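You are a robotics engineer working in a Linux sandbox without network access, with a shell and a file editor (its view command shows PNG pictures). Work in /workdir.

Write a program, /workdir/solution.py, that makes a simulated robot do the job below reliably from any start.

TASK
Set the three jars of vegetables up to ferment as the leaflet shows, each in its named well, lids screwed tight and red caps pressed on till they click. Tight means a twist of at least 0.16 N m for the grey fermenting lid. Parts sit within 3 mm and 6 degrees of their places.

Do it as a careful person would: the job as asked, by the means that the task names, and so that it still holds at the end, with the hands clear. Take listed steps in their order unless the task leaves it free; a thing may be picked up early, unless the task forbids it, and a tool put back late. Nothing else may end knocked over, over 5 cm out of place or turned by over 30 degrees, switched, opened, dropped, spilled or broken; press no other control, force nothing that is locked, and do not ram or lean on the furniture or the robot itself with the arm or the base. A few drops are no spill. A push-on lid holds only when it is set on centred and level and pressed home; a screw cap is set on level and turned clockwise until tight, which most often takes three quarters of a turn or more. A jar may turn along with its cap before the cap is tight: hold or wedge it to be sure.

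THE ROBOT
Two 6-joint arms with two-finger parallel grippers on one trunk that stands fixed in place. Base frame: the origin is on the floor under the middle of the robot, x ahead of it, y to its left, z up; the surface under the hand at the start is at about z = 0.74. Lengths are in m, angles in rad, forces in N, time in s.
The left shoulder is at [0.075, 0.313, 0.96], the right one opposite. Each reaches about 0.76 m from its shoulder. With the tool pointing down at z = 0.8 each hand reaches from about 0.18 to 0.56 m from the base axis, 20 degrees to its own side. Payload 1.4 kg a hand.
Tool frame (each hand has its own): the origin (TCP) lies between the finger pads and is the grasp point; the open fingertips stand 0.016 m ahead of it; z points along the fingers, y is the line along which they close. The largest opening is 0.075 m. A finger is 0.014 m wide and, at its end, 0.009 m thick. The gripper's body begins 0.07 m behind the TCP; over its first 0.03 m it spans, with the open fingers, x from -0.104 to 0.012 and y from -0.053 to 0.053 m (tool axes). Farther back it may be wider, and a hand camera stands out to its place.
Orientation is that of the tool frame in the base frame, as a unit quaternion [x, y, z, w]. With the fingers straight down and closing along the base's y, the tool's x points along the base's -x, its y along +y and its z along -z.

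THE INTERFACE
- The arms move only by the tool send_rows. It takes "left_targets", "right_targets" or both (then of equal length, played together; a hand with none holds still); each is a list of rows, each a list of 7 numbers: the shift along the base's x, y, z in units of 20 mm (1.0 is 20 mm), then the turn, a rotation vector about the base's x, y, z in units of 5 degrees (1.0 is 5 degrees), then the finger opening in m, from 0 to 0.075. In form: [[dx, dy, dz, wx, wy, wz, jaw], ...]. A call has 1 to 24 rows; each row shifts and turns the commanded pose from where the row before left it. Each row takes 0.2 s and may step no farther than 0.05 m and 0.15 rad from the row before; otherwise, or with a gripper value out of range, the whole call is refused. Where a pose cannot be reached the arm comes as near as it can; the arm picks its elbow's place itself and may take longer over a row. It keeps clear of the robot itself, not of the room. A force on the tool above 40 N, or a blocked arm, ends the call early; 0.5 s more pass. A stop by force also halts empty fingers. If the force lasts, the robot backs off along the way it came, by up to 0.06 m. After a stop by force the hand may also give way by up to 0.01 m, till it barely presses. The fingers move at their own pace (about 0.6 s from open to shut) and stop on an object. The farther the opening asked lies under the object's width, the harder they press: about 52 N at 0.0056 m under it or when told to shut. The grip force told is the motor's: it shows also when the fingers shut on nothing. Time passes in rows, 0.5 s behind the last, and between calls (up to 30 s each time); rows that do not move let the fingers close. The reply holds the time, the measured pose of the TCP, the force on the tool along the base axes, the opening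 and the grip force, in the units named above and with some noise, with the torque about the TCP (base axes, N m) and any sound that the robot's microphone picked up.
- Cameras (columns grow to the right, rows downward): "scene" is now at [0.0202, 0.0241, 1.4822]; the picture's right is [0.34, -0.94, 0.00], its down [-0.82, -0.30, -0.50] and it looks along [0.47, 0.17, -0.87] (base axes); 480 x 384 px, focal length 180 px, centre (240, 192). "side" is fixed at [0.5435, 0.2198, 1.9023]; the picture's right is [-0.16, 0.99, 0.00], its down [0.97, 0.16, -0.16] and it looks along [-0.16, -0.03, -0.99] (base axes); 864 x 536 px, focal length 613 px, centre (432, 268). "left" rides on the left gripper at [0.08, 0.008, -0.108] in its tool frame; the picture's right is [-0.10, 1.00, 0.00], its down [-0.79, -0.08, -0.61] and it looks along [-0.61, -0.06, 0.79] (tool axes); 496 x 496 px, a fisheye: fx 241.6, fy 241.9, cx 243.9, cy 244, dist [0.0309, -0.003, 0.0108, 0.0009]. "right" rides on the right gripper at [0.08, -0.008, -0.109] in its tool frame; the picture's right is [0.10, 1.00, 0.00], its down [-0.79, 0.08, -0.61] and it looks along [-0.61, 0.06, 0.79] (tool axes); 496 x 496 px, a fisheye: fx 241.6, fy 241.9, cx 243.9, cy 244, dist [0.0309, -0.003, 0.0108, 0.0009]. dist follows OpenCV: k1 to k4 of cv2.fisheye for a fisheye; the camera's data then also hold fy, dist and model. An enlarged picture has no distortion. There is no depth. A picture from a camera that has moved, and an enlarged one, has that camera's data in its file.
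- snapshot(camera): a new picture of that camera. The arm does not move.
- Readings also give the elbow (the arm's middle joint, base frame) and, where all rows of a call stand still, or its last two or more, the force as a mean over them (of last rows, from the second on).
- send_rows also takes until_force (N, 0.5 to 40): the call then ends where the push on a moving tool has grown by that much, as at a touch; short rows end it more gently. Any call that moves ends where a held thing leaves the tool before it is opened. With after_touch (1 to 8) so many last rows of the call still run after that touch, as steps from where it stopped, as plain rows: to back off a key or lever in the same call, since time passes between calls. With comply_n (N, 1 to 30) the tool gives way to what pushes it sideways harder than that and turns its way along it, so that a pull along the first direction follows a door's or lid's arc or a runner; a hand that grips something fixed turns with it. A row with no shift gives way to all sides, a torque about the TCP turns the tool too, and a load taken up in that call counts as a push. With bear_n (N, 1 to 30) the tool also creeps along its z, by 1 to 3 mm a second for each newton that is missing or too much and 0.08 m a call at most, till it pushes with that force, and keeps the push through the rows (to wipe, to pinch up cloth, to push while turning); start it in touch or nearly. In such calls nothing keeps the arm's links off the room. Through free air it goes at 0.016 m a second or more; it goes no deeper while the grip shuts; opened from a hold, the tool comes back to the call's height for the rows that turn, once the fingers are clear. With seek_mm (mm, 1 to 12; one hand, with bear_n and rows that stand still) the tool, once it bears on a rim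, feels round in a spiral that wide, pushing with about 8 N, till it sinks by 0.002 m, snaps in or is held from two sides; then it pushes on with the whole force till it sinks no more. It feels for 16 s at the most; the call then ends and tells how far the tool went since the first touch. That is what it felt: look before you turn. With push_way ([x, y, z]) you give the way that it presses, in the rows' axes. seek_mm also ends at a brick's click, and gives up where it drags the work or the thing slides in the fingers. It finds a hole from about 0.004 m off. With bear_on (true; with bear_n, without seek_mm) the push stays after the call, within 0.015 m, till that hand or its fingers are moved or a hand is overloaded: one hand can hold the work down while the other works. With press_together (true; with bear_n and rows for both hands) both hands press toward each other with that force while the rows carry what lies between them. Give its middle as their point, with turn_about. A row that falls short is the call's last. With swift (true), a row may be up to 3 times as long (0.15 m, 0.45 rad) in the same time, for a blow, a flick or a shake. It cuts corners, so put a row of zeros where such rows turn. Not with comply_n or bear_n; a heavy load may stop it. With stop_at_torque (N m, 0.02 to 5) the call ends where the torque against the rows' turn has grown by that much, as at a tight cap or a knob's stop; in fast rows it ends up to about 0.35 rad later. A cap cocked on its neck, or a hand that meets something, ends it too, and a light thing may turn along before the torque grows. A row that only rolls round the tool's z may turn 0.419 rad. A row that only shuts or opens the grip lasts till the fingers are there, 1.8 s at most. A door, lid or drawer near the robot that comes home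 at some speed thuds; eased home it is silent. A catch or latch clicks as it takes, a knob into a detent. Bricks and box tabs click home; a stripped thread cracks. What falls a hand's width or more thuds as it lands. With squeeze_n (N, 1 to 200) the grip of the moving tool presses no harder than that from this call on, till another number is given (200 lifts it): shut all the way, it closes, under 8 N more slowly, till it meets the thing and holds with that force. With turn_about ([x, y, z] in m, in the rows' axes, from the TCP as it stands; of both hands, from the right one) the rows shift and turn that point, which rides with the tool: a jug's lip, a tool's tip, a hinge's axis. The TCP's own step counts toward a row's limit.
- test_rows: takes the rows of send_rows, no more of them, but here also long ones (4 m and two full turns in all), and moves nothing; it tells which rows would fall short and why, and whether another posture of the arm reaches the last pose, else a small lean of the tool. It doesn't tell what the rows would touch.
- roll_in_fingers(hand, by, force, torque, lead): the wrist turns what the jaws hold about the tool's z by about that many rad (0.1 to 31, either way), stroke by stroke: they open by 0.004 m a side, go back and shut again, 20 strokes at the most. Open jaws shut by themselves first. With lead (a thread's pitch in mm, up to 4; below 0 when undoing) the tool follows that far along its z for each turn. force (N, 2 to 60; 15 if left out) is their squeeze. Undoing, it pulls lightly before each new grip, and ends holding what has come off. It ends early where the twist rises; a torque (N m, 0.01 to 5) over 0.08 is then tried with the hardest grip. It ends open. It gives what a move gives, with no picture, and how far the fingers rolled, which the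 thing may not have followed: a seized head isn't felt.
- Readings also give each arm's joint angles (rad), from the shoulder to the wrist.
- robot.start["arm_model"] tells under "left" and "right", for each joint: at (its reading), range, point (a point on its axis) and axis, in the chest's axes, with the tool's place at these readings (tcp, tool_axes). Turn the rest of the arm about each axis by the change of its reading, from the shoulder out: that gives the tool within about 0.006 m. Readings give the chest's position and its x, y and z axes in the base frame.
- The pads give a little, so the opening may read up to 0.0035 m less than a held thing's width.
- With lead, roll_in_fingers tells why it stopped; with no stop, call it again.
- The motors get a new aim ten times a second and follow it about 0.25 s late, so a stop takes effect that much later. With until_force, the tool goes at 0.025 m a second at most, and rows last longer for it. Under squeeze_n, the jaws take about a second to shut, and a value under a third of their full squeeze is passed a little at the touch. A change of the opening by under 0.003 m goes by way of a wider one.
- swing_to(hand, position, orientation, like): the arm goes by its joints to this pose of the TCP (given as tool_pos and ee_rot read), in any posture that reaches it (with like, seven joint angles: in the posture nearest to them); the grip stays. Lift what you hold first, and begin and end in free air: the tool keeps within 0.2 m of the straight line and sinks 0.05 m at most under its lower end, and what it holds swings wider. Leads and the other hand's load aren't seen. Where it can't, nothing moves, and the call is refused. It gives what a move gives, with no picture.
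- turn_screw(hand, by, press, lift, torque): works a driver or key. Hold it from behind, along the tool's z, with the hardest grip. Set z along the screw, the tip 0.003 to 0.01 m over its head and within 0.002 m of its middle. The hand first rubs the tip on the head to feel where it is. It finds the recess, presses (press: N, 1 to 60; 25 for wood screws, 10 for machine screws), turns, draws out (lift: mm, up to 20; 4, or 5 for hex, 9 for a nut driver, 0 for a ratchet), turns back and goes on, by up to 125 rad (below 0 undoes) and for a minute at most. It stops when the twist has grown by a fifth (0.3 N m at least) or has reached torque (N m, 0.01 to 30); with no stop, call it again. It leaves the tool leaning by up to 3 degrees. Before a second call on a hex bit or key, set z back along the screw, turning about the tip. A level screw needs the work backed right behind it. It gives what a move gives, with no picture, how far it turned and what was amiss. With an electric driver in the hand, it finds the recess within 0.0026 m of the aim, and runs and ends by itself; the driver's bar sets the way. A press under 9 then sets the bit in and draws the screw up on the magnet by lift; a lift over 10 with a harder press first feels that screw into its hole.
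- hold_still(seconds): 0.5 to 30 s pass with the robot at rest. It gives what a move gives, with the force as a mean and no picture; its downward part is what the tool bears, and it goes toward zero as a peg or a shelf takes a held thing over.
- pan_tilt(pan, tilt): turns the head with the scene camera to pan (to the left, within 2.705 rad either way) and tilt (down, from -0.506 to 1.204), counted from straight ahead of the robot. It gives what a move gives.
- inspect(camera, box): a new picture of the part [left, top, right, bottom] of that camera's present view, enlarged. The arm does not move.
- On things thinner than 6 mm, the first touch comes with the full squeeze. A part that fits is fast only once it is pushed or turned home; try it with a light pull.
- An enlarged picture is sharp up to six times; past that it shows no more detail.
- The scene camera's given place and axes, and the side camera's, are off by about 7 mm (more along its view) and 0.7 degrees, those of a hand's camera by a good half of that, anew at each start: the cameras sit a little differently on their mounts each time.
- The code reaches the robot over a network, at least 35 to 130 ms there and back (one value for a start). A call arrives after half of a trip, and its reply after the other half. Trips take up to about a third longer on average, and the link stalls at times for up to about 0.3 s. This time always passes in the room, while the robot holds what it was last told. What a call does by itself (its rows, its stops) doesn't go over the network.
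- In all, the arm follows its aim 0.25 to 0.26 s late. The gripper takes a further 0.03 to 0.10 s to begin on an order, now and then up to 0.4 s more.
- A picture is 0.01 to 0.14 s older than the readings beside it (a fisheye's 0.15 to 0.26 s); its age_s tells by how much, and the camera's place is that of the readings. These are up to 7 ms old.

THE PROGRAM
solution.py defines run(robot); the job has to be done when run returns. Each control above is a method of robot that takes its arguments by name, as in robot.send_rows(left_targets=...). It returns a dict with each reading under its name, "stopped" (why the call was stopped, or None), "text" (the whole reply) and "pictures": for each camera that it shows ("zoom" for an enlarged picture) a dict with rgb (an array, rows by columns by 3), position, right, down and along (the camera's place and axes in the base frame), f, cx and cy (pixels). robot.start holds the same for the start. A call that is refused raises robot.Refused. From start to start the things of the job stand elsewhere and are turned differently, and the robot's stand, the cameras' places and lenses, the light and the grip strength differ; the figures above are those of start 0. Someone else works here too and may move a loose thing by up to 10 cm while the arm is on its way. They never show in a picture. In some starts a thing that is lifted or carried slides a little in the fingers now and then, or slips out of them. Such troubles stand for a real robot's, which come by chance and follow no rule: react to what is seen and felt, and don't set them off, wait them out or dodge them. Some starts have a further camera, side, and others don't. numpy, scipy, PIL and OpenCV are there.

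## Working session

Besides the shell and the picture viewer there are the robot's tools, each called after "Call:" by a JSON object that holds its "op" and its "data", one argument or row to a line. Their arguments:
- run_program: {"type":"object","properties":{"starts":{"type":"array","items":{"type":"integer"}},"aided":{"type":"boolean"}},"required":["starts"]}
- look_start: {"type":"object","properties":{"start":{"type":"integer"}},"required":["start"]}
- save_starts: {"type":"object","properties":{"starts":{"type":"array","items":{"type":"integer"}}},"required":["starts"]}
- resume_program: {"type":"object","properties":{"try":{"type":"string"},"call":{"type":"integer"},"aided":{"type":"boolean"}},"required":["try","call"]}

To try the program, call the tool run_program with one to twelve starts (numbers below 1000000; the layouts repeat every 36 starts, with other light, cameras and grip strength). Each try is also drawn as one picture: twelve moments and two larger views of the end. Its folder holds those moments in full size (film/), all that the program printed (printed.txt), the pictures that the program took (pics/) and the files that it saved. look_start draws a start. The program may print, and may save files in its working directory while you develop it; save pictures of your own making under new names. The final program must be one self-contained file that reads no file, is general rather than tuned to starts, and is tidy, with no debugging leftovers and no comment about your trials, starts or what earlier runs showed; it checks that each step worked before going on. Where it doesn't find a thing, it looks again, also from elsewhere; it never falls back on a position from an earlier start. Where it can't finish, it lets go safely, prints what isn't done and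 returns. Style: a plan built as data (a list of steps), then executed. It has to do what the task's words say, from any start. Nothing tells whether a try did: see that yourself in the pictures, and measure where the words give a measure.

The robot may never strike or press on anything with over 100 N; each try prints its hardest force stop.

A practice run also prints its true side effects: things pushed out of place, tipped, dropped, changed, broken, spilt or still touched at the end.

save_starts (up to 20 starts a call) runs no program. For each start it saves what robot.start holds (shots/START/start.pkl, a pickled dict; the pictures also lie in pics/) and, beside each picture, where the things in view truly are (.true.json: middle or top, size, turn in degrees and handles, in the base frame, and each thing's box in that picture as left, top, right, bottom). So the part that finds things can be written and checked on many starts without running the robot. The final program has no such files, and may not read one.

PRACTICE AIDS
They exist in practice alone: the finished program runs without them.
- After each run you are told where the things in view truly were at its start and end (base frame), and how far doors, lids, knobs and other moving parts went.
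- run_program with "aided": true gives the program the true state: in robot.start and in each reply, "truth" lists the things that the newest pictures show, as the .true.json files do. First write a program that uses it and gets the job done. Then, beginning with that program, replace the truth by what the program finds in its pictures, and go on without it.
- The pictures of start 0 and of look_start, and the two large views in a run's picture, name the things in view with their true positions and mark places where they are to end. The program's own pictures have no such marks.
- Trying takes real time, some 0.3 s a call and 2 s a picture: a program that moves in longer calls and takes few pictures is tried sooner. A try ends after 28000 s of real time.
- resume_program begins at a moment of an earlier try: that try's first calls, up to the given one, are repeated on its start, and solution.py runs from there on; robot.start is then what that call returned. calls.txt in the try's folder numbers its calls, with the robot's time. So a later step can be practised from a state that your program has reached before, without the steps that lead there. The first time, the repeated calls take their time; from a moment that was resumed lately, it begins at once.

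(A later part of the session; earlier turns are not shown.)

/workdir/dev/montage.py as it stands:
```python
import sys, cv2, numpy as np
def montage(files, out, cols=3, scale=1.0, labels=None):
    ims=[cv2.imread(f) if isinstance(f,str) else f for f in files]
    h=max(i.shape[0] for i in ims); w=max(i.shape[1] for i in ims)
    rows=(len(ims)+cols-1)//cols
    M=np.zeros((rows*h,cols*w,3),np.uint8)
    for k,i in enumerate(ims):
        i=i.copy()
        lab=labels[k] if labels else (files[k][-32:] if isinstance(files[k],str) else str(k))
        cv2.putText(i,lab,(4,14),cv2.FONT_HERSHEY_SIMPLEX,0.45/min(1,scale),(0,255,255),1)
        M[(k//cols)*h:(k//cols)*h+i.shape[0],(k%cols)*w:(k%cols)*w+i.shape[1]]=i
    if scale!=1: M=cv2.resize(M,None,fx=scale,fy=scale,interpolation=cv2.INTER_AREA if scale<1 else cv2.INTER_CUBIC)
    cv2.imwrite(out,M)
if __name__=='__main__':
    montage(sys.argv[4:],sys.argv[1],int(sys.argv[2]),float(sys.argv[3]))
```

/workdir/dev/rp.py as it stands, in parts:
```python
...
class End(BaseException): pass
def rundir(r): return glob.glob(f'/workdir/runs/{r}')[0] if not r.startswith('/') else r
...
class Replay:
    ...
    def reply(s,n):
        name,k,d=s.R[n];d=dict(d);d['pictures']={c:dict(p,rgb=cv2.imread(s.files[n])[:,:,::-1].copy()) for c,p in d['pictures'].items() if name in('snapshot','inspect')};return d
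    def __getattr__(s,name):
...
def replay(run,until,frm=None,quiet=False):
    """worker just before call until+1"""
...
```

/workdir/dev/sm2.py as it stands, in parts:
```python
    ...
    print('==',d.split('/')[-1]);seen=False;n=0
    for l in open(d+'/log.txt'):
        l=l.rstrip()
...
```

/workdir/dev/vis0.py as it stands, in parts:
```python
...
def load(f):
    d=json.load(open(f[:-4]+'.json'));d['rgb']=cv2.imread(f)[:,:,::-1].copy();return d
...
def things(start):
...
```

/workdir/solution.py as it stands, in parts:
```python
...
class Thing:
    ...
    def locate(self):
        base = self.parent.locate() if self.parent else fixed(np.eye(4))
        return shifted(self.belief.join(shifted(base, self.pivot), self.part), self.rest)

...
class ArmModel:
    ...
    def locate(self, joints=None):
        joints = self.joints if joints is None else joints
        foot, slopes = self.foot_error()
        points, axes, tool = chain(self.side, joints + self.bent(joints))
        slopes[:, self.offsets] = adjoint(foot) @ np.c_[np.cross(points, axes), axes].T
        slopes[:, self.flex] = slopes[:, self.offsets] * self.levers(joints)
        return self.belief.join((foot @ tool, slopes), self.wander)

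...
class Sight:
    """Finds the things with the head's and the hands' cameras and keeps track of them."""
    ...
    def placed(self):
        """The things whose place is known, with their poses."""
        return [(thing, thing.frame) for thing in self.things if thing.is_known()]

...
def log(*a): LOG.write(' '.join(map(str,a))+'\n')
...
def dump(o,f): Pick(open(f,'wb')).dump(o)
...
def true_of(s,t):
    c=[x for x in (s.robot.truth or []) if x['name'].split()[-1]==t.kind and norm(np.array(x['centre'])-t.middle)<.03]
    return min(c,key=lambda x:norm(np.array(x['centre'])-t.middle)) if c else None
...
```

```bash
cd /workdir/dev && cp /workdir/solution.py code028.py && mkdir -p rests && cat > g1.py <<'E'
# collect the inputs of rests_otherwise from a run
import sys,os
os.environ['CODE']=f'/workdir/dev/code{sys.argv[1]}.py'
from rp import *
LOG=open(os.devnull,'w')
for st in sys.argv[2:]:
    run=f'{sys.argv[1]}_start{st}'
    ns=[int(l.split()[1]) for l in open(rundir(run)+'/log.txt') if l.startswith('  RESTS')]
    for n in ns:
        got=[];old=Sight.close_look
        def cl(s,side,things):
            look=old(s,side,things)
            if s.robot.n==n:
                t=things[0];x=true_of(s,t);v=look.view
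                pickle.dump(dict(kind=t.kind,colour=t.colour,frame=t.frame,cam=look.locate()[0],tone=look.table_tone,open=v.open,pic=s.robot.last['pictures']['zoom'],table=s.table,
                  others=[(o.kind,o.colour,F) for o,F in s.placed() if o is not t],truth=x),open(f'rests/{run}_{n}.pkl','wb'));got.append(1);raise End('end')
            return look
        Sight.close_look=cl
        replay(run,n);Sight.close_look=old
        if not got: print('missed',run,n)
E
(python g1.py 028 1 2 5 > o1.txt 2>&1 & python g1.py 028 8 12 16 > o2.txt 2>&1; wait); cat o1.txt o2.txt; ls rests | wc -l; python -c "
import pickle,glob
for f in sorted(glob.glob('rests/*'))[:60]:
    d=pickle.load(open(f,'rb'));x=d['truth'];print(f[10:-4],d['kind'],d['frame'][:3,2].round(1),x and (x['yaw'],x['tilt']), x and [k for k in x] if f.endswith('1_47.pkl') else '')"
```

```text
STEP jar for the beet  try 0 call 40 cpu 1 wall 0
PICK jar left at[303.2 11.5 769.0] cost 2.09 tilt 70 short 0 place ('[295.7 -54.2 740.0]', '[0.0 0.0 1.0]')
  drv 42 l n33 at[323.4 28.7 933.2] miss[2.5 -0.7 -1.2] F[0.8 0.0 0.2] Tz -0.05 w 75.1  
  look 43 sta:0.78 cap:0.94 cap:0.95 flo:0.99 flo:0.99 jar:0.84 air:0.75 air:0.74 
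  drv 44 l n8 at[318.8 29.1 836.0] miss[-0.8 0.2 1.6] F[-0.7 0.3 1.4] Tz -0.03 w 75.1  
  look 45 cap:0.99 cap:0.94 flo:0.99 flo:0.99 jar:0.81 air:0.81 air:0.77 air:0.76 
  look 46 jar:0.77[-0.3 0.5 0.3]  jar-true[-10.5 -8.1 -0.2] lean 90.1/90
STEP jar for the beet  try 0 call 40 cpu 5 wall 5
PICK jar left at[303.2 11.5 769.0] cost 2.09 tilt 70 short 0 place ('[295.7 -54.2 740.0]', '[0.0 0.0 1.0]')
  drv 42 l n33 at[323.4 28.7 933.2] miss[2.5 -0.7 -1.2] F[0.8 0.0 0.2] Tz -0.05 w 75.1  
  look 43 sta:0.78 cap:0.94 cap:0.95 flo:0.99 flo:0.99 jar:0.84 air:0.75 air:0.74 
  drv 44 l n8 at[318.8 29.1 836.0] miss[-0.8 0.2 1.6] F[-0.7 0.3 1.4] Tz -0.03 w 75.1  
  look 45 cap:0.99 cap:0.94 flo:0.99 flo:0.99 jar:0.81 air:0.81 air:0.77 air:0.76 
  look 46 jar:0.77[-0.3 0.5 0.3]  jar-true[-10.5 -8.1 -0.2] lean 90.1/90
  RESTS 47 jar False now 521@90/0.78 | -369@0/0.15 522@90/0.78 true tilt 90
  drv 48 l n8 at[319.1 28.7 781.5] miss[-0.3 0.1 0.3] F[0.7 0.7 0.7] Tz -0.00 w 75.1  
  look 49 jar:0.82[1.1 1.1 0.9]  jar-true[-10.4 -8.1 -0.1] lean 90.1/90
  drv 50 l n1 at[320.2 28.5 778.4] miss[0.5 -0.2 -0.8] F[-1.6 0.1 1.1] Tz 0.00 w 75.1  
  grip 51 (0.0,) -> 57.7 f 55.3 moved[-0.2 -0.2 0.1]
  drv 52 l n5 at[321.0 30.5 800.9] miss[1.0 2.2 -2.9] F[0.4 -0.7 -4.3] Tz 0.03 w 57.7  
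  drv 55 l n51 at[284.8 -38.9 827.2] miss[-5.3 6.0 -11.0] F[-0.1 -0.9 -0.2] Tz 0.01 w 57.7  
  look 56 cap:0.64[1.7 -0.6 3.9] flo:0.82 flo:0.87 jar:0.74 air:0.63 
  look 57 jar:0.72[-0.0 0.9 -0.0]  jar*-true[-11.4 -10.5 1.1] lean 3.5/4
  drv 58 l n6 at[291.8 -44.2 820.0] miss[1.5 1.8 -1.7] F[-1.5 1.5 1.6] Tz 0.01 w 57.7  
  drv 59 l n1 at[290.7 -45.7 820.7] miss[0.1 0.8 -0.9] F[-0.7 0.6 -3.5] Tz 0.04 w 57.7  
  drv 60 l n2 at[293.0 -47.1 819.7] miss[2.0 -0.6 3.1] F[-0.3 1.6 -0.2] Tz -0.02 w 57.7 p0  foot 742.1 true 310 -45 793 80 1
  drv 61 l n1 at[294.7 -48.1 819.4] miss[1.4 -0.4 2.9] F[-0.9 2.0 2.5] Tz 0.02 w 57.7 p0  foot 742.0 true 312 -47 793 80 0
  drv 62 l n1 at[295.3 -48.6 819.1] miss[0.3 0.0 2.6] F[-2.5 1.5 2.2] Tz 0.01 w 57.7 p0  foot 741.7 true 312 -47 793 80 0
  grip 63 (0.075,) -> 75.2 f 0.1 moved[0.6 -1.7 2.0]
  drv 64 l n13 at[298.5 -53.9 885.2] miss[2.4 -3.0 9.1] F[0.5 0.1 -2.1] Tz 0.01 w 75.2  
  look 65 jar:0.65[-0.4 0.0 0.7]  jar-true[-11.6 -10.5 0.6] lean 0.0/0
PICK jar left at[300.4 -57.5 792.6] cost 0.01 tilt 15 short 0 place False
  drv 67 l n34 at[300.1 -56.3 880.7] miss[0.7 -0.6 0.6] F[0.1 0.9 0.3] Tz 0.02 w 75.2  
  look 68 cap:0.96 jar:0.72 air:0.69 air:0.71 air:0.74 
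  look 69 jar:0.85[-0.4 0.4 1.2]  jar-true[-11.7 -10.5 0.7] lean 0.1/0
STEP weight for the beet  try 0 call 113 cpu 14 wall 17
HANDOVER weight
  drv 115 r n32 at[309.4 152.4 917.1] miss[-0.5 -2.3 -0.7] F[-2.5 -3.5 -0.6] Tz -0.00 w 75.0  
  look 117 sta:0.76 cap:0.90 lid:0.85 cap:0.99 flo:0.96 wel:0.99 jar:0.74 wel:0.75 wel:0.88 
PICK weight left at[302.0 668.7 754.4] cost 4.04 tilt 112 short 0 place False
  drv 119 r n32 at[92.2 -617.4 1017.8] miss[1.1 3.0 -0.5] F[0.0 -1.8 0.9] Tz -0.02 w 75.0  
  drv 120 l n17 at[304.8 670.9 820.5] miss[-0.6 -1.3 1.3] F[-0.9 -3.1 0.3] Tz 0.02 w 54.0  
  look 121 wei:0.81 wei:0.57 lid:0.66 jar:0.80 
  look 122 wei:0.74[-1.2 0.2 1.8]  wei-true[3.8 -8.6 0.4] lean 127.0/128
STEP weight for the beet  try 0 call 113 cpu 17 wall 19
HANDOVER weight
  drv 115 r n32 at[309.4 152.4 917.1] miss[-0.5 -2.3 -0.7] F[-2.5 -3.5 -0.6] Tz -0.00 w 75.0  
  look 117 sta:0.76 cap:0.90 lid:0.85 cap:0.99 flo:0.96 wel:0.99 jar:0.74 wel:0.75 wel:0.88 
PICK weight left at[302.0 668.7 754.4] cost 4.04 tilt 112 short 0 place False
  drv 119 r n32 at[92.2 -617.4 1017.8] miss[1.1 3.0 -0.5] F[0.0 -1.8 0.9] Tz -0.02 w 75.0  
  drv 120 l n17 at[304.8 670.9 820.5] miss[-0.6 -1.3 1.3] F[-0.9 -3.1 0.3] Tz 0.02 w 54.0  
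  look 121 wei:0.81 wei:0.57 lid:0.66 jar:0.80 
  look 122 wei:0.74[-1.2 0.2 1.8]  wei-true[3.8 -8.6 0.4] lean 127.0/128
  RESTS 123 weight False now 144@127/0.70 | -154@180/0.24 -153@0/0.26 142@127/0.70 true tilt 128
  drv 124 l n7 at[305.0 673.1 772.1] miss[-0.2 0.3 -0.9] F[0.6 -0.4 1.4] Tz -0.03 w 54.0  
  look 125 wei:0.60[1.6 1.8 -3.4]  wei-true[3.9 -8.3 0.3] lean 127.0/128
  drv 126 l n1 at[305.6 672.5 771.7] miss[0.1 -0.6 1.0] F[0.1 -0.5 1.5] Tz 0.02 w 54.0  
  grip 127 (0.0,) -> 38.8 f 54.9 moved[-0.3 0.2 -0.3]
  drv 128 l n6 at[306.9 672.2 809.3] miss[1.8 -0.5 -2.0] F[0.3 0.4 -1.2] Tz -0.04 w 38.8  
  MEET [300.0 100.0 940.0] [-0.4 -0.8 0.5] taker [-0.0 180.0] giver [-112.0 179.7]
  drv 130 l n42 at[302.1 104.1 949.8] miss[0.3 0.5 0.1] F[0.4 0.3 -0.3] Tz -0.03 w 38.8  
  look 131 wei:0.71[-0.5 -0.4 -0.3]  wei*-true[-7.8 -7.5 5.6] lean 60.0/62
  drv 133 r n41 at[245.8 6.2 1005.1] miss[0.7 1.3 1.8] F[0.4 -0.6 -0.3] Tz -0.02 w 34.3  
  look 134 sta:0.77[-1.9 -0.0 -8.0] wei:0.83[2.9 -1.6 -4.0] cap:0.96 lid:0.76 wel:0.99 jar:0.59 wel:0.74 
  look 135 wei:0.88[-1.2 -2.0 0.0]  wei*-true[-7.2 -9.1 3.3] lean 60.9/62
  drv 136 r n11 at[268.2 40.9 973.9] miss[0.9 0.4 -1.2] F[-1.4 0.0 1.1] Tz -0.04 w 34.3  
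  look 137 wei:0.81[1.3 -0.1 -0.1]  wei*-true[-7.1 -9.2 4.2] lean 60.8/62
  drv 138 r n8 at[282.1 68.6 955.5] miss[-1.4 0.2 -1.6] F[-0.6 -2.2 0.0] Tz 0.02 w 34.3  
  drv 139 r n1 at[282.7 68.2 956.6] miss[-0.6 -0.3 -0.5] F[0.0 -0.2 -1.6] Tz 0.03 w 34.3  
  look 140 wei:0.80[-1.0 1.2 0.8]  wei*-true[-7.1 -9.0 4.3] lean 60.6/62
  drv 141 r n3 at[284.9 71.2 956.8] miss[0.2 0.4 1.0] F[-1.2 -2.7 -0.2] Tz -0.02 w 34.3  
  grip 142 (0.0,) -> 12.5 f 54.5 moved[0.3 -0.1 -0.0]
  grip 143 (0.061,) -> 60.7 f 0.1 moved[-0.2 -0.7 -0.5]
  drv 144 r n16 at[246.4 2.9 1001.2] miss[0.0 -0.3 0.1] F[0.2 1.5 -1.0] Tz -0.03 w 12.5  
HANDED
  drv 145 r n6 at[246.5 0.7 1025.5] miss[0.1 -2.2 -0.7] F[-0.3 0.2 -1.5] Tz -0.02 w 12.5  
  drv 147 l n34 at[109.2 604.1 1008.0] miss[1.8 -2.4 -2.4] F[0.9 0.6 -2.3] Tz 0.04 w 60.7  
  drv 149 r n29 at[402.2 -113.7 796.6] miss[0.3 -0.2 0.7] F[-4.1 -1.6 0.8] Tz 0.01 w 12.5  
  look 150 sta:0.97 wei:0.85 flo:0.97 cap:0.95 flo:0.99 cap:0.99 cap:0.87 wel:0.98 jar:0.70 wel:0.60 air:0.75 air:0.77 
  look 151 wei:0.84[-0.2 -0.1 1.0]  wei*-true[-11.7 -12.5 1.7] lean 1.4/2
  drv 152 r n4 at[404.1 -111.1 781.1] miss[1.6 2.0 -0.0] F[-1.4 0.0 0.3] Tz -0.03 w 12.5  
  drv 153 r n2 at[403.5 -112.1 778.1] miss[-0.9 -1.1 2.0] F[-2.1 -0.8 6.4] Tz 0.02 w 12.5 p0  foot 741.0 true 414 -103 755 -138 0
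  grip 154 (0.0337,) -> 33.5 f 0.1 moved[-0.1 -0.3 -1.8]
  drv 155 r n6 at[401.9 -114.8 814.1] miss[-1.6 -2.2 -2.2] F[0.1 0.9 -1.3] Tz -0.01 w 33.5  
  look 156 wei:0.81[0.6 -2.0 1.5]  wei-true[-11.7 -10.9 -0.2] lean 0.0/0
PICK weight left at[402.3 -113.9 754.8] cost 0.23 tilt 15 short 0 place False
  drv 158 r n26 at[67.4 -630.6 1023.1] miss[-1.9 1.9 1.7] F[1.5 -1.9 1.7] Tz -0.02 w 33.5  
  drv 160 l n36 at[399.4 -113.6 816.8] miss[-1.0 -2.0 1.1] F[-3.6 4.2 0.2] Tz -0.01 w 33.7  
  look 161 cap:0.98 wei:0.82 flo:0.99 air:0.83 air:0.71 air:0.82 
  look 162 wei:0.86[-0.1 -0.2 0.3]  wei-true[-11.7 -11.5 -0.1] lean 0.1/0
STEP airlock for the beet  try 0 call 258 cpu 29 wall 34
PICK airlock left at[325.4 18.2 757.2] cost 2.63 tilt 60 short 0 place ('[520.7 530.8 740.0]', '[0.0 0.0 1.0]')
  drv 260 l n24 at[308.0 0.0 804.9] miss[0.6 -1.0 -1.3] F[-1.5 2.9 1.3] Tz 0.02 w 53.3  
  look 261 sta:0.95 cap:1.00 cap:0.96 flo:0.99 wel:1.00 wel:0.88 air:0.69 
  look 262 air:0.72[-0.2 0.0 0.7]  air-true[-9.7 -8.9 0.3] lean 89.9/90
STEP airlock for the beet  try 0 call 258 cpu 32 wall 37
PICK airlock left at[325.4 18.2 757.2] cost 2.63 tilt 60 short 0 place ('[520.7 530.8 740.0]', '[0.0 0.0 1.0]')
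  drv 260 l n24 at[308.0 0.0 804.9] miss[0.6 -1.0 -1.3] F[-1.5 2.9 1.3] Tz 0.02 w 53.3  
  look 261 sta:0.95 cap:1.00 cap:0.96 flo:0.99 wel:1.00 wel:0.88 air:0.69 
  look 262 air:0.72[-0.2 0.0 0.7]  air-true[-9.7 -8.9 0.3] lean 89.9/90
  RESTS 263 airlock False now 437@90/0.73 | -612@180/0.21 -476@0/0.09 429@90/0.72 true tilt 90
  drv 264 l n6 at[307.7 -0.7 769.2] miss[0.4 -0.7 0.5] F[-0.1 0.0 1.1] Tz -0.01 w 53.3  
  look 265 air:0.71[-0.3 -0.1 0.1]  air-true[-9.7 -8.9 0.3] lean 89.9/90
  drv 266 l n1 at[307.4 -2.1 765.2] miss[-0.0 -2.1 -1.5] F[-1.0 2.2 0.6] Tz -0.00 w 53.3  
  drv 267 l n1 at[306.8 1.1 765.9] miss[-0.6 1.2 -1.0] F[1.4 -3.4 -1.4] Tz 0.03 w 53.3  
  drv 268 l n1 at[307.8 -0.2 766.4] miss[0.3 -0.2 -0.4] F[0.4 -0.3 -1.8] Tz -0.01 w 53.3  
  grip 269 (0.0,) -> 31.6 f 54.5 moved[0.8 -2.7 1.7]
  drv 270 l n4 at[308.7 -3.4 792.3] miss[0.2 -0.5 -0.8] F[0.3 -2.6 -2.0] Tz 0.00 w 31.6  
  drv 273 l n67 at[508.6 525.0 818.2] miss[-2.6 -0.4 -2.9] F[-2.8 -1.3 0.8] Tz 0.06 w 31.6  
  look 274 lid:0.98 wei:0.69 lid:0.72 jar:0.54 air:0.70 
  look 275 air:0.70[-0.6 -0.4 0.2]  air*-true[0.7 -10.4 -0.7] lean 1.1/1
  drv 276 l n5 at[512.3 527.9 803.5] miss[-0.0 1.2 -0.1] F[-1.0 -0.3 1.0] Tz -0.02 w 31.6  
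  drv 277 l n2 at[513.3 526.3 798.8] miss[0.6 -1.9 -0.0] F[-1.8 -0.7 2.1] Tz -0.00 w 31.6 p0  foot 739.0 true 520 542 774 134 0
  grip 278 (0.0538,) -> 54.1 f 0.0 moved[0.5 0.4 0.9]
  drv 279 l n7 at[515.3 526.5 843.4] miss[1.4 -0.4 3.9] F[0.1 -0.5 -2.4] Tz 0.06 w 54.1  
  look 280 air:0.83[-0.1 0.1 -0.1]  air-true[1.4 -11.6 -0.0] lean 0.0/0
PICK airlock left at[521.4 530.4 774.0] cost 0.02 tilt 15 short 0 place False
  drv 282 l n31 at[517.8 530.7 842.2] miss[-0.9 1.1 -1.9] F[1.2 -0.5 0.2] Tz -0.04 w 54.1  
  look 283 lid:0.97 wei:0.73 lid:0.73 jar:0.80 jar:0.82 air:0.83 
  look 284 air:0.87[0.7 0.5 -0.2]  air-true[1.4 -10.9 -0.1] lean 0.0/0
STEP float for the beet  try 0 call 330 cpu 41 wall 48
HANDOVER float
PICK float left at[406.7 494.0 750.5] cost 4.23 tilt 84 short 0 place False
  drv 332 l n31 at[402.9 498.5 806.2] miss[1.2 -0.1 -2.2] F[-0.1 0.6 1.2] Tz -0.01 w 34.6  
  look 333 sta:0.86 lid:0.87 flo:0.96 lid:0.97 wel:0.99 jar:0.76 jar:0.86 
  look 334 flo:0.76[0.1 -0.0 -0.6]  flo-true[0.4 -9.7 -0.7] lean 90.0/90
STEP float for the beet  try 0 call 330 cpu 43 wall 50
HANDOVER float
PICK float left at[406.7 494.0 750.5] cost 4.23 tilt 84 short 0 place False
  drv 332 l n31 at[402.9 498.5 806.2] miss[1.2 -0.1 -2.2] F[-0.1 0.6 1.2] Tz -0.01 w 34.6  
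  look 333 sta:0.86 lid:0.87 flo:0.96 lid:0.97 wel:0.99 jar:0.76 jar:0.86 
  look 334 flo:0.76[0.1 -0.0 -0.6]  flo-true[0.4 -9.7 -0.7] lean 90.0/90
  RESTS 335 float False now 111@90/0.75 | -124@180/0.32 109@90/0.74 -26@0/0.44 true tilt 90
  drv 336 l n7 at[402.5 498.9 764.7] miss[-0.1 0.9 1.7] F[-0.7 0.4 0.7] Tz 0.03 w 34.6  
  look 337 flo:0.87[-0.3 0.5 -0.9]  flo-true[0.3 -9.7 -0.8] lean 90.0/90
  drv 338 l n2 at[401.0 498.4 761.3] miss[-1.6 0.3 0.1] F[-0.4 0.0 1.6] Tz -0.02 w 34.6  
  drv 339 l n1 at[401.4 498.4 760.3] miss[-1.1 0.2 -0.9] F[-0.8 -1.5 2.2] Tz -0.04 w 34.6  
  grip 340 (0.0,) -> 19.9 f 54.9 moved[0.4 0.4 0.5]
  drv 341 l n7 at[400.6 497.0 801.2] miss[-1.3 -1.9 0.5] F[0.4 0.3 -2.6] Tz -0.01 w 19.9  
  MEET [380.0 100.0 1070.0] [-0.5 -0.9 0.0] taker [-0.0 90.0] giver [-83.9 179.8]
  drv 343 l n29 at[369.1 98.8 1074.4] miss[0.1 1.2 -0.8] F[1.0 -0.1 1.6] Tz 0.05 w 19.9  
  look 344 flo:0.87[0.6 1.1 0.1]  flo*-true[-8.8 -11.1 1.6] lean 89.8/90
  drv 347 r n51 at[316.1 -7.7 1068.7] miss[0.2 0.6 -1.2] F[1.7 0.7 -0.3] Tz 0.01 w 41.0  
  look 348 flo:0.59 air:0.61[0.9 2.8 4.5] 
  look 349 flo:0.78[-0.3 -0.4 -0.5]  flo*-true[-8.2 -10.5 -0.7] lean 89.9/90
  drv 350 r n11 at[341.3 36.1 1068.1] miss[0.4 0.6 -0.3] F[-1.6 -1.3 -0.4] Tz 0.02 w 41.0  
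  look 351 flo:0.74[0.9 0.2 0.2]  flo*-true[-8.0 -10.5 -0.7] lean 90.0/90
  drv 352 r n8 at[360.5 65.6 1070.5] miss[0.4 -1.6 2.2] F[-1.5 -2.0 0.2] Tz 0.02 w 41.0  
  drv 353 r n1 at[358.6 67.5 1068.7] miss[-1.5 0.4 0.4] F[-1.9 -0.6 -0.5] Tz 0.02 w 41.0  
  drv 354 r n1 at[360.1 66.4 1068.5] miss[0.1 -0.7 0.2] F[-1.9 -0.9 0.6] Tz -0.01 w 41.0  
  look 355 flo:0.76[1.6 -0.4 0.2]  flo*-true[-7.6 -10.6 -0.7] lean 90.0/90
  drv 356 r n3 at[361.7 70.1 1069.8] miss[-0.3 0.5 1.5] F[-1.9 -2.2 -0.9] Tz -0.01 w 41.0  
  grip 357 (0.0,) -> 19.1 f 54.7 moved[0.5 -0.3 -0.6]
  grip 358 (0.041,) -> 41.0 f 0.1 moved[-1.1 0.8 -0.2]
  drv 359 r n17 at[317.7 -7.2 1071.1] miss[1.5 0.1 2.0] F[0.8 1.0 -0.6] Tz -0.03 w 19.1  
HANDED
  drv 360 r n6 at[317.0 -8.3 1096.4] miss[-0.8 -1.0 0.3] F[-0.3 -0.2 -1.0] Tz 0.01 w 19.1  
  drv 362 l n47 at[106.4 604.6 1011.2] miss[0.4 -0.8 0.6] F[-0.7 -2.6 -1.9] Tz 0.01 w 41.0  
  drv 364 r n38 at[399.2 -220.1 796.8] miss[-2.7 -0.9 0.4] F[-2.2 -0.7 0.8] Tz 0.02 w 19.1  
  look 365 flo:1.00 cap:0.98 air:0.80 
  look 366 flo:1.00[-0.5 -0.0 1.3]  flo*-true[-15.1 -12.8 3.0] lean 0.6/179
  drv 367 r n4 at[403.1 -217.0 779.6] miss[0.6 1.7 -0.7] F[-3.7 -1.2 1.3] Tz -0.01 w 19.1  
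  drv 368 r n2 at[403.5 -216.4 778.5] miss[0.1 0.5 3.2] F[0.1 -0.3 7.2] Tz -0.01 w 19.1 p0  foot 742.2 true 417 -206 755 -98 178
  grip 369 (0.041,) -> 41.5 f 0.1 moved[-1.4 -0.1 -3.0]
  drv 370 r n6 at[400.5 -216.5 815.1] miss[-1.7 0.1 -0.3] F[-0.1 0.3 -0.9] Tz 0.01 w 41.5  
  look 371 flo:1.00[-1.4 -0.3 3.8]  flo-true[-15.2 -10.3 0.2] lean 0.1/180
PICK float left at[401.8 -216.3 755.2] cost 0.79 tilt 35 short 0 place False
  drv 372 r n22 at[66.4 -636.2 1016.3] miss[-1.3 -2.8 -0.3] F[0.5 -0.5 -1.9] Tz -0.03 w 41.5  
  drv 374 l n40 at[397.8 -212.3 814.6] miss[-1.1 -1.6 -0.5] F[0.8 -0.1 0.3] Tz -0.00 w 41.0  
  look 375 flo:0.99 flo:0.98 flo:1.00 air:0.90 
  look 376 flo:0.93[0.1 -0.3 -0.1]  flo-true[-15.1 -11.6 0.4] lean 0.1/180
STEP jar for the beet  try 0 call 40 cpu 53 wall 61
PICK jar left at[339.6 688.8 769.1] cost 1.98 tilt 55 short 0 place False
  drv 42 l n33 at[347.0 653.1 933.7] miss[0.1 -0.7 0.6] F[-3.4 -3.0 -0.7] Tz -0.03 w 74.4  
  look 43 jar:0.54[-0.2 1.3 -5.0] jar:0.57 
  drv 44 l n7 at[358.0 671.8 831.9] miss[-0.3 -0.2 -1.2] F[0.3 0.7 0.5] Tz -0.01 w 74.4  
  look 45 jar:0.50[-1.9 2.4 -4.7] jar:0.70[-3.1 -0.4 -2.0] 
  look 46 jar:0.58[0.4 0.4 -0.1]  jar-true[0.8 -8.4 -0.2] lean 90.0/90
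STEP jar for the beet  try 1 call 47 cpu 56 wall 64
PICK jar left at[316.4 714.6 769.2] cost 2.50 tilt 65 short 0 place ('[255.0 725.0 740.0]', '[0.0 0.0 1.0]')
  drv 49 l n46 at[296.7 730.4 833.6] miss[0.1 0.3 0.1] F[-0.5 -4.8 1.0] Tz 0.02 w 74.4  
  look 50 wei:0.74[4.5 -2.6 2.3] jar:MISS jar:0.77 
  look 51 jar:0.47[0.7 0.3 -1.3]  jar-true[-21.0 13.9 0.2] lean 89.4/90
STEP jar for the beet  try 2 call 52 cpu 59 wall 66
PICK jar left at[340.1 693.4 767.7] cost 2.04 tilt 55 short 0 place False
  drv 54 l n47 at[359.5 677.3 831.3] miss[0.0 2.5 -0.5] F[-1.1 -0.5 0.6] Tz 0.00 w 74.4  
  look 55 jar:0.59 jar:0.71 
  look 56 jar:0.55[-0.6 -0.2 -0.6]  jar-true[2.1 -7.5 -1.2] lean 90.5/90
STEP jar for the beet  try 3 call 57 cpu 61 wall 69
PICK jar left at[317.6 715.2 768.9] cost 2.51 tilt 65 short 0 place ('[255.0 725.0 740.0]', '[0.0 0.0 1.0]')
  drv 59 l n47 at[296.6 730.3 831.4] miss[-1.3 -0.8 -1.8] F[-0.5 -4.6 0.3] Tz 0.04 w 74.4  
  look 60 wei:0.72 jar:0.48[1.3 -0.5 -3.3] jar:0.74 
  look 61 jar:0.48[-0.6 0.3 -0.6]  jar-true[-20.4 14.2 -0.1] lean 89.6/90
< truncated lines 194-517 >
....0 0.2 0.3] Tz -0.02 w 39.0  
  look 139 wei:0.76[0.6 -1.4 1.5]  wei*-true[-1.9 0.3 2.5] lean 60.6/62
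  drv 141 r n24 at[348.5 -197.5 999.3] miss[1.4 -2.3 -1.6] F[-0.3 0.4 0.5] Tz 0.01 w 33.4  
  look 142 wei:0.74[-2.8 1.3 -6.0] flo:0.94 cap:1.00 cap:1.00 flo:0.99 cap:1.00 flo:1.00 
  look 143 wei:0.75[0.1 0.4 -0.0]  wei*-true[-0.8 0.7 2.6] lean 61.0/62
  drv 144 r n18 at[325.5 -157.2 976.0] miss[-0.2 0.1 1.0] F[2.6 -1.3 -0.2] Tz 0.04 w 33.4  
  look 145 wei:0.67[-0.0 0.1 1.1]  wei*-true[-1.0 0.8 2.7] lean 61.2/62
  drv 146 r n13 at[308.9 -128.8 957.4] miss[-1.0 0.0 0.2] F[2.7 -0.5 0.4] Tz 0.06 w 33.4  
  look 147 wei:0.62[-1.1 0.3 -0.1]  wei*-true[-1.0 0.9 2.7] lean 61.2/62
  drv 148 r n3 at[308.7 -126.3 956.1] miss[0.1 0.2 0.5] F[1.0 0.7 0.6] Tz 0.01 w 33.4  
  grip 149 (0.0,) -> 12.2 f 57.9 moved[-0.2 0.2 -1.0]
  grip 150 (0.061,) -> 61.2 f 0.2 moved[0.4 -0.9 0.5]
  drv 152 r n30 at[347.1 -196.0 997.1] miss[0.6 -1.0 -1.3] F[-1.8 1.3 -1.1] Tz -0.01 w 12.2  
HANDED
  drv 153 r n6 at[347.1 -195.3 1022.4] miss[0.0 0.7 0.3] F[0.2 0.1 -1.7] Tz 0.00 w 12.2  
  drv 155 l n43 at[101.1 628.8 1020.3] miss[-1.0 1.7 3.1] F[-0.1 -1.2 -1.2] Tz 0.00 w 61.2  
  drv 157 r n28 at[349.1 -314.7 794.8] miss[-0.5 -0.1 0.9] F[1.9 -0.9 -0.4] Tz -0.02 w 12.2  
  look 158 wei:0.91 flo:0.95[4.3 -1.6 -0.7] cap:1.00 flo:1.00 cap:0.97 flo:1.00 
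  look 159 wei:0.87[0.2 0.1 -0.5]  wei*-true[-4.3 -0.9 1.8] lean 1.1/1
  drv 160 r n6 at[347.5 -315.2 777.0] miss[-1.5 -0.5 -0.6] F[-0.2 0.6 1.1] Tz -0.04 w 12.2  
  drv 161 r n2 at[351.2 -315.0 774.5] miss[3.2 0.3 2.0] F[-6.6 1.3 13.8] Tz -0.04 w 12.2 p0  foot 741.0 true 362 -314 755 5 0
  grip 162 (0.0337,) -> 33.4 f 0.0 moved[-1.0 -0.1 -2.1]
  drv 163 r n10 at[352.7 -315.7 813.0] miss[2.4 -0.4 0.7] F[0.7 -0.3 -1.7] Tz 0.01 w 33.4  
  look 164 wei:0.79[0.5 -0.3 0.1]  wei-true[-4.5 -1.4 -0.3] lean 0.0/0
PICK weight right at[357.5 -315.4 754.7] cost 1.16 tilt 15 short 0 place ('[385.0 -60.0 740.0]', '[0.0 0.0 1.0]')
  drv 165 r n9 at[353.7 -314.8 815.0] miss[-1.1 0.7 -0.8] F[-1.9 -0.7 0.3] Tz 0.03 w 33.4  
  look 166 wei:0.94 flo:1.00 cap:1.00 cap:1.00 flo:1.00 flo:0.97 
  look 167 wei:0.82[-0.2 -0.0 -0.1]  wei-true[-4.3 -0.7 -0.3] lean 0.1/0
STEP weight for the beet  try 0 call 119 cpu 93 wall 100
HANDOVER weight
  drv 121 r n32 at[368.4 129.9 920.2] miss[0.6 1.0 2.4] F[-2.6 -2.9 0.2] Tz -0.00 w 74.8  
  look 123 sta:0.88[-1.1 0.9 -4.5] flo:0.97 lid:0.97 lid:0.92 wel:1.00 jar:0.81 wel:0.76 wel:0.93 
PICK weight left at[362.3 560.2 754.4] cost 4.20 tilt 133 short 0 place False
  drv 125 r n32 at[100.7 -608.3 1017.4] miss[-0.7 0.7 -1.2] F[-0.1 -2.1 1.0] Tz 0.03 w 74.8  
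  drv 127 l n28 at[357.0 565.0 818.8] miss[1.1 -1.4 -0.7] F[0.7 0.4 0.5] Tz 0.02 w 53.9  
  look 128 wei:0.93[1.6 -0.6 -2.6] wei:0.87 jar:0.88 jar:0.80 
  look 129 wei:0.90[0.3 -0.7 -1.1]  wei-true[2.7 2.1 0.1] lean 127.2/128
  RESTS 130 weight False now 244@127/0.91 | 38@0/0.55 164@127/0.78 102@180/0.66 true tilt 128
  drv 131 l n8 at[355.9 569.6 773.3] miss[-0.5 2.7 0.7] F[0.0 0.2 0.5] Tz -0.01 w 53.9  
  look 132 wei:0.86[-0.7 0.8 -0.3]  wei-true[2.9 2.3 -0.0] lean 127.3/128
  drv 133 l n1 at[357.1 567.4 770.9] miss[0.5 -0.0 0.2] F[-1.4 -3.2 0.4] Tz 0.00 w 53.9  
  grip 134 (0.0,) -> 39.0 f 58.1 moved[1.0 0.7 0.1]
  drv 135 l n6 at[356.8 567.2 810.1] miss[-1.2 -0.9 -0.7] F[0.6 0.5 -0.9] Tz -0.00 w 39.0  
  MEET [300.0 -100.0 940.0] [0.4 -0.7 0.5] taker [30.0 60.0] giver [133.1 -0.0]
  drv 138 l n49 at[295.7 -93.4 942.4] miss[-1.7 2.4 -3.1] F[0.0 0.2 0.3] Tz -0.02 w 39.0  
  look 139 wei:0.76[0.6 -1.4 1.5]  wei*-true[-1.9 0.3 2.5] lean 60.6/62
  drv 141 r n24 at[348.5 -197.5 999.3] miss[1.4 -2.3 -1.6] F[-0.3 0.4 0.5] Tz 0.01 w 33.4  
  look 142 wei:0.74[-2.8 1.3 -6.0] flo:0.94 cap:1.00 cap:1.00 flo:0.99 cap:1.00 flo:1.00 
  look 143 wei:0.75[0.1 0.4 -0.0]  wei*-true[-0.8 0.7 2.6] lean 61.0/62
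  drv 144 r n18 at[325.5 -157.2 976.0] miss[-0.2 0.1 1.0] F[2.6 -1.3 -0.2] Tz 0.04 w 33.4  
  look 145 wei:0.67[-0.0 0.1 1.1]  wei*-true[-1.0 0.8 2.7] lean 61.2/62
  drv 146 r n13 at[308.9 -128.8 957.4] miss[-1.0 0.0 0.2] F[2.7 -0.5 0.4] Tz 0.06 w 33.4  
  look 147 wei:0.62[-1.1 0.3 -0.1]  wei*-true[-1.0 0.9 2.7] lean 61.2/62
  drv 148 r n3 at[308.7 -126.3 956.1] miss[0.1 0.2 0.5] F[1.0 0.7 0.6] Tz 0.01 w 33.4  
  grip 149 (0.0,) -> 12.2 f 57.9 moved[-0.2 0.2 -1.0]
  grip 150 (0.061,) -> 61.2 f 0.2 moved[0.4 -0.9 0.5]
  drv 152 r n30 at[347.1 -196.0 997.1] miss[0.6 -1.0 -1.3] F[-1.8 1.3 -1.1] Tz -0.01 w 12.2  
HANDED
  drv 153 r n6 at[347.1 -195.3 1022.4] miss[0.0 0.7 0.3] F[0.2 0.1 -1.7] Tz 0.00 w 12.2  
  drv 155 l n43 at[101.1 628.8 1020.3] miss[-1.0 1.7 3.1] F[-0.1 -1.2 -1.2] Tz 0.00 w 61.2  
  drv 157 r n28 at[349.1 -314.7 794.8] miss[-0.5 -0.1 0.9] F[1.9 -0.9 -0.4] Tz -0.02 w 12.2  
  look 158 wei:0.91 flo:0.95[4.3 -1.6 -0.7] cap:1.00 flo:1.00 cap:0.97 flo:1.00 
  look 159 wei:0.87[0.2 0.1 -0.5]  wei*-true[-4.3 -0.9 1.8] lean 1.1/1
  drv 160 r n6 at[347.5 -315.2 777.0] miss[-1.5 -0.5 -0.6] F[-0.2 0.6 1.1] Tz -0.04 w 12.2  
  drv 161 r n2 at[351.2 -315.0 774.5] miss[3.2 0.3 2.0] F[-6.6 1.3 13.8] Tz -0.04 w 12.2 p0  foot 741.0 true 362 -314 755 5 0
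  grip 162 (0.0337,) -> 33.4 f 0.0 moved[-1.0 -0.1 -2.1]
  drv 163 r n10 at[352.7 -315.7 813.0] miss[2.4 -0.4 0.7] F[0.7 -0.3 -1.7] Tz 0.01 w 33.4  
  look 164 wei:0.79[0.5 -0.3 0.1]  wei-true[-4.5 -1.4 -0.3] lean 0.0/0
PICK weight right at[357.5 -315.4 754.7] cost 1.16 tilt 15 short 0 place ('[385.0 -60.0 740.0]', '[0.0 0.0 1.0]')
  drv 165 r n9 at[353.7 -314.8 815.0] miss[-1.1 0.7 -0.8] F[-1.9 -0.7 0.3] Tz 0.03 w 33.4  
  look 166 wei:0.94 flo:1.00 cap:1.00 cap:1.00 flo:1.00 flo:0.97 
  look 167 wei:0.82[-0.2 -0.0 -0.1]  wei-true[-4.3 -0.7 -0.3] lean 0.1/0
  RESTS 168 weight False now 240@0/0.86 | 16@127/0.53 22@180/0.53 237@0/0.85 true tilt 0
  drv 169 r n8 at[354.7 -315.0 777.4] miss[-0.1 -0.4 -0.2] F[0.4 0.5 1.5] Tz 0.02 w 33.4  
  look 170 wei:0.80[-0.7 0.2 0.9]  wei-true[-4.3 -0.7 -0.3] lean 0.1/0
  grip 171 (0.0,) -> 12.4 f 57.9 moved[-0.4 0.3 -0.6]
  drv 172 r n6 at[354.7 -315.2 800.0] miss[-0.0 -0.1 -0.6] F[-0.5 -0.2 -2.3] Tz 0.03 w 12.4  
  drv 173 r n20 at[381.9 -60.0 797.2] miss[-0.8 1.6 1.5] F[-0.7 0.2 0.6] Tz 0.01 w 12.4  
  look 174 sta:0.78 flo:0.99 wei:0.82 cap:0.98 flo:0.96 cap:0.98 cap:0.99 air:0.76 
  look 175 wei:0.81[-0.4 -0.1 0.3]  wei*-true[-3.7 1.3 0.9] lean 0.5/0
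  drv 176 r n5 at[383.4 -62.3 779.1] miss[0.6 -0.7 -0.2] F[0.3 0.6 0.9] Tz -0.02 w 12.4  
  drv 177 r n2 at[382.1 -62.7 775.5] miss[-1.6 -0.5 1.1] F[-3.4 -2.0 5.0] Tz -0.01 w 12.4 p0  foot 740.1 true 387 -61 755 44 1
  grip 178 (0.0337,) -> 33.2 f 0.0 moved[0.4 -0.2 -0.7]
  drv 179 r n7 at[382.5 -63.9 813.8] miss[0.0 -1.0 -1.0] F[-0.3 1.2 -0.7] Tz -0.00 w 33.2  
  look 180 wei:0.74[-0.5 0.3 1.0]  wei-true[-2.5 -0.7 -0.3] lean 0.0/0
PICK weight left at[384.5 -61.7 754.7] cost 0.15 tilt 15 short 0 place False
  drv 182 r n30 at[93.4 -608.5 1016.1] miss[-2.0 0.2 -0.8] F[0.6 -0.6 -0.9] Tz -0.02 w 33.2  
  drv 184 l n32 at[380.1 -61.9 814.5] miss[-2.4 -2.4 -1.2] F[-2.9 2.8 0.4] Tz 0.01 w 33.1  
  look 185 sta:0.94 flo:0.99 cap:0.98 wei:0.88 flo:0.99 flo:0.99 lid:1.00 cap:1.00 air:MISS air:0.72 
  look 186 wei:0.89[-0.7 0.8 0.4]  wei-true[-3.0 -0.1 -0.3] lean 0.0/0
STEP weight for the beet  try 1 call 198 cpu 107 wall 114
PICK weight left at[384.0 -61.1 754.7] cost 0.15 tilt 15 short 0 place False
  drv 200 l n32 at[379.8 -61.2 814.9] miss[-2.3 -2.3 -0.8] F[-1.7 3.2 0.7] Tz -0.02 w 33.1  
  look 201 sta:0.88 flo:0.99 cap:0.98 wei:0.90 flo:0.98 flo:0.99 lid:0.99 cap:1.00 air:MISS air:0.70 
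  look 202 wei:0.92[0.0 0.2 0.4]  wei-true[-2.9 -0.1 -0.2] lean 0.1/0
STEP airlock for the beet  try 0 call 301 cpu 108 wall 115
PICK airlock right at[347.9 -198.8 756.9] cost 2.68 tilt 60 short 0 place ('[505.0 15.0 740.0]', '[0.0 0.0 1.0]')
  drv 302 r n20 at[366.3 -218.3 805.4] miss[0.1 -1.7 -0.9] F[-3.4 -0.1 0.1] Tz -0.00 w 53.5  
  look 303 flo:0.99 cap:1.00 cap:1.00 flo:0.97 flo:1.00 air:0.69 air:0.76 
  look 304 air:0.67[0.6 0.2 0.4]  air-true[-5.0 0.1 -0.0] lean 90.1/90
STEP airlock for the beet  try 0 call 301 cpu 110 wall 118
PICK airlock right at[347.9 -198.8 756.9] cost 2.68 tilt 60 short 0 place ('[505.0 15.0 740.0]', '[0.0 0.0 1.0]')
  drv 302 r n20 at[366.3 -218.3 805.4] miss[0.1 -1.7 -0.9] F[-3.4 -0.1 0.1] Tz -0.00 w 53.5  
  look 303 flo:0.99 cap:1.00 cap:1.00 flo:0.97 flo:1.00 air:0.69 air:0.76 
  look 304 air:0.67[0.6 0.2 0.4]  air-true[-5.0 0.1 -0.0] lean 90.1/90
  RESTS 305 airlock False now 323@90/0.67 | -554@180/0.25 -562@0/0.08 331@90/0.67 true tilt 90
  drv 306 r n3 at[365.5 -216.2 806.4] miss[-0.8 0.5 -0.1] F[-0.4 -0.3 -0.5] Tz 0.07 w 53.5  
  drv 307 r n6 at[365.4 -217.6 768.8] miss[-0.8 -0.8 0.3] F[-0.6 -0.1 0.7] Tz 0.02 w 53.5  
  look 308 air:0.70[-0.1 -0.1 -0.1]  air-true[-5.0 0.1 0.0] lean 90.1/90
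  drv 309 r n1 at[366.9 -216.0 765.4] miss[0.6 0.7 -1.1] F[-3.4 0.6 0.8] Tz -0.02 w 53.5  
  grip 310 (0.0,) -> 32.5 f 57.9 moved[-1.9 0.3 0.1]
  drv 311 r n4 at[366.1 -215.5 790.2] miss[1.1 0.3 -0.3] F[3.4 -0.6 -2.0] Tz -0.01 w 32.5  
  drv 313 r n40 at[496.1 7.9 814.3] miss[-2.2 -1.1 -3.8] F[0.5 -0.2 0.7] Tz 0.05 w 32.5  
  look 314 sta:0.86 flo:0.99 lid:0.64 wei:0.84 lid:0.82 lid:0.51 wei:0.89 wel:1.00 jar:0.67 wel:1.00 air:0.63 air:MISS air:0.75 
  look 315 air:0.66[0.0 -0.0 -0.6]  air*-true[-3.0 -1.4 -0.1] lean 0.7/1
  drv 316 r n4 at[498.4 9.3 803.8] miss[0.3 -0.9 -0.4] F[-1.6 -1.2 1.0] Tz 0.00 w 32.5  
  drv 317 r n2 at[499.2 8.3 799.7] miss[0.5 -1.2 0.4] F[-1.9 -0.8 1.5] Tz -0.00 w 32.5 p0  foot 739.5 true 509 14 774 159 1
  grip 318 (0.0538,) -> 53.5 f 0.1 moved[0.5 0.8 0.8]
  drv 319 r n7 at[501.9 8.9 842.5] miss[2.1 -0.3 2.1] F[0.6 0.8 -2.1] Tz 0.02 w 53.5  
  look 320 air:0.79[-0.1 -0.0 0.5]  air-true[-2.0 -1.6 0.1] lean 0.0/0
PICK airlock left at[507.0 12.4 774.1] cost 0.12 tilt 20 short 0 place False
  drv 322 r n39 at[92.1 -609.8 1014.9] miss[-2.9 -0.4 -0.6] F[0.1 0.2 -1.6] Tz -0.02 w 53.5  
  drv 324 l n32 at[504.3 9.5 843.3] miss[0.6 -4.8 -1.2] F[-4.5 3.1 -0.2] Tz 0.05 w 53.1  
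  look 325 sta:0.99 flo:0.99 flo:0.99 lid:0.96 lid:0.97 flo:0.99 cap:1.00 cap:1.00 air:0.84 air:0.52 
  look 326 air:0.89[0.1 -0.1 -0.2]  air-true[-2.5 -0.6 -0.0] lean 0.0/0
STEP float for the beet  try 0 call 373 cpu 118 wall 126
PICK float left at[362.7 440.8 755.0] cost 0.12 tilt 15 short 0 place False
  drv 374 l n23 at[359.9 440.3 815.9] miss[-0.2 0.7 -0.8] F[0.5 1.5 1.2] Tz 0.01 w 41.1  
  look 375 sta:0.75 flo:MISS wei:0.99 lid:0.62 wel:0.99 wel:0.89 
  look 376 flo:none  flo-true[-6.3 0.8 4.0] lean 0.0/90
STEP float for the beet  try 1 call 377 cpu 119 wall 127
PICK float left at[370.2 442.2 750.5] cost 2.97 tilt 60 short 0 place ('[505.0 480.0 740.0]', '[0.0 0.0 1.0]')
  drv 379 l n28 at[371.2 459.3 800.8] miss[0.0 0.8 1.2] F[-1.6 -1.4 1.2] Tz -0.08 w 41.1  
  look 380 sta:0.86 flo:0.98 wei:0.81 wel:0.99 
  look 381 flo:0.94[-0.1 0.4 1.3]  flo-true[0.6 2.0 -0.3] lean 90.2/90
STEP float for the beet  try 1 call 377 cpu 121 wall 128
PICK float left at[370.2 442.2 750.5] cost 2.97 tilt 60 short 0 place ('[505.0 480.0 740.0]', '[0.0 0.0 1.0]')
  drv 379 l n28 at[371.2 459.3 800.8] miss[0.0 0.8 1.2] F[-1.6 -1.4 1.2] Tz -0.08 w 41.1  
  look 380 sta:0.86 flo:0.98 wei:0.81 wel:0.99 
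  look 381 flo:0.94[-0.1 0.4 1.3]  flo-true[0.6 2.0 -0.3] lean 90.2/90
  RESTS 382 float False now 221@90/0.95 | -142@180/0.21 -17@0/0.46 225@90/0.96 true tilt 90
  drv 383 l n6 at[369.4 458.4 761.8] miss[-0.2 -0.1 -0.4] F[-0.1 -0.6 1.5] Tz 0.00 w 41.1  
  look 384 flo:0.93[0.1 0.0 0.7]  flo-true[0.7 2.0 -0.3] lean 90.2/90
  grip 385 (0.0,) -> 19.5 f 58.1 moved[-1.1 -2.3 -1.1]
  drv 386 l n4 at[369.5 454.8 786.3] miss[0.5 -1.5 0.5] F[-0.8 0.9 -1.5] Tz 0.00 w 19.5  
  drv 388 l n44 at[494.3 477.1 789.0] miss[-0.9 1.4 -0.0] F[0.2 0.0 1.8] Tz 0.00 w 19.5  
  look 389 flo:0.92 wei:0.75[2.1 1.3 -2.3] wei:0.70 jar:0.50 jar:0.63 
  look 390 flo:0.93[0.5 0.2 0.1]  flo*-true[2.4 0.3 -0.1] lean 0.1/0
  drv 391 l n4 at[496.2 475.3 775.8] miss[0.9 -0.5 0.8] F[-1.3 0.0 1.6] Tz 0.02 w 19.5  
  drv 392 l n2 at[496.9 475.5 771.1] miss[0.4 0.2 0.9] F[-1.7 -0.7 2.2] Tz -0.04 w 19.5 p0  foot 740.0 true 505 479 755 162 0
  grip 393 (0.041,) -> 41.4 f 0.0 moved[1.6 0.9 1.0]
  drv 394 l n7 at[499.9 475.9 813.4] miss[1.4 -0.3 1.7] F[0.7 0.4 -1.8] Tz -0.01 w 41.4  
  look 395 flo:0.91[0.1 -0.0 0.0]  flo-true[2.1 0.4 0.1] lean 0.0/0
PICK float left at[507.1 479.4 755.1] cost 0.12 tilt 15 short 0 place False
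  drv 397 l n27 at[503.8 477.7 817.7] miss[-0.3 0.2 1.3] F[0.4 -0.6 1.2] Tz -0.02 w 41.4  
  look 398 sta:0.91 flo:1.00 wei:0.90 wei:0.95 jar:0.82 
  look 399 flo:0.99[-0.3 -0.1 0.2]  flo-true[1.6 0.4 0.0] lean 0.1/0
51
start12_103 weight [-0. -0.  1.] (-96.0, 0) 
start12_21 jar [-0.  0.  1.] (-99.0, 0) 
start12_53 jar [0.7 0.7 0. ] (135.0, 90) 
start12_58 jar [-0.7 -0.7  0. ] (135.0, 90) 
start12_76 jar [0.7 0.7 0. ] (135.0, 90) 
start12_81 jar [-0.7 -0.7  0. ] (135.0, 90) 
start12_98 jar [0.7 0.7 0. ] (135.0, 90) 
start16_130 weight [ 0.6 -0.5 -0.6] (62.0, 128) 
start16_168 weight [-0.  0.  1.] (5.0, 0) 
start16_187 weight [-0.  0.  1.] (44.0, 0) 
start16_203 weight [-0.  0.  1.] (44.0, 0) 
start16_305 airlock [ 0.7 -0.7 -0. ] (46.0, 90) 
start16_327 airlock [ 0. -0.  1.] (159.0, 0) 
start16_377 float [0. 0. 1.] (-179.0, 90) 
start16_382 float [-0.  1. -0.] (-179.0, 90) 
start16_400 float [-0. -0.  1.] (162.0, 0) 
start16_44 jar [ 0.7 -0.7  0. ] (-136.0, 90) 
start16_68 jar [0. 0. 1.] (-94.0, 0) 
start1_123 weight [-0.6 -0.6 -0.6] (25.0, 128) 
start1_163 weight [-0.  0.  1.] (-138.0, 0) 
start1_263 airlock [-0.7 -0.7  0. ] (-43.0, 90) 
start1_285 airlock [0. 0. 1.] (134.0, 0) 
start1_335 float [ 0.7 -0.7 -0. ] (-134.0, 90) 
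start1_377 float [-0.  0.  1.] (-98.0, 180) 
start1_47 jar [ 0.7  0.7 -0. ] (136.0, 90) ['name', 'centre', 'size', 'yaw', 'tilt', 'foot_top_z']
start1_70 jar [-0.  0.  1.] (80.0, 0) 
start2_47 jar [ 0.7 -0.7 -0. ] (47.0, 90) 
start2_52 jar [-0.7  0.7  0. ] (47.0, 90) 
start2_57 jar [ 0.7 -0.7 -0. ] (47.0, 90) 
start2_62 jar [-0.7  0.7  0. ] (47.0, 90) 
start2_67 jar [ 0.7 -0.7 -0. ] (47.0, 90) 
start5_111 weight [-0. -0.  1.] None 
start5_115 weight [-0.2  0.8 -0.6] (67.0, 0) 
start5_119 weight [ 0. -0.  1.] (67.0, 0) 
start5_187 airlock [-1.   0.2 -0. ] (-98.0, 91) 
start5_223 airlock [ 0. -1.  0.] (-178.0, 90) 
start5_232 airlock [-0.  1.  0.] (-178.0, 90) 
start5_240 airlock [ 0. -1. -0.] (-178.0, 90) 
start5_249 airlock [-0.  1.  0.] (-178.0, 90) 
start5_258 airlock [ 0. -1. -0.] (-178.0, 90) 
start5_53 jar [ 1.  0. -0.] (-88.0, 90) 
start5_58 jar [-1. -0.  0.] (-88.0, 90) 
start8_128 weight [-0.8 -0.  -0.6] (-162.0, 128) 
start8_166 weight [ 0. -0.  1.] (13.0, 0) 
start8_244 airlock [0. 0. 1.] (165.0, 0) 
start8_275 airlock [ 0.7 -0.7 -0. ] (44.0, 90) 
start8_296 airlock [ 0. -0.  1.] (160.0, 0) 
start8_345 float [-0.7 -0.7  0. ] (134.0, 90) 
start8_368 float [-0. -0.  1.] (5.0, 0) 
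start8_47 jar [-0.  1. -0.] (1.0, 90) 
start8_71 jar [-0. -0.  1.] (-28.0, 0) 
```

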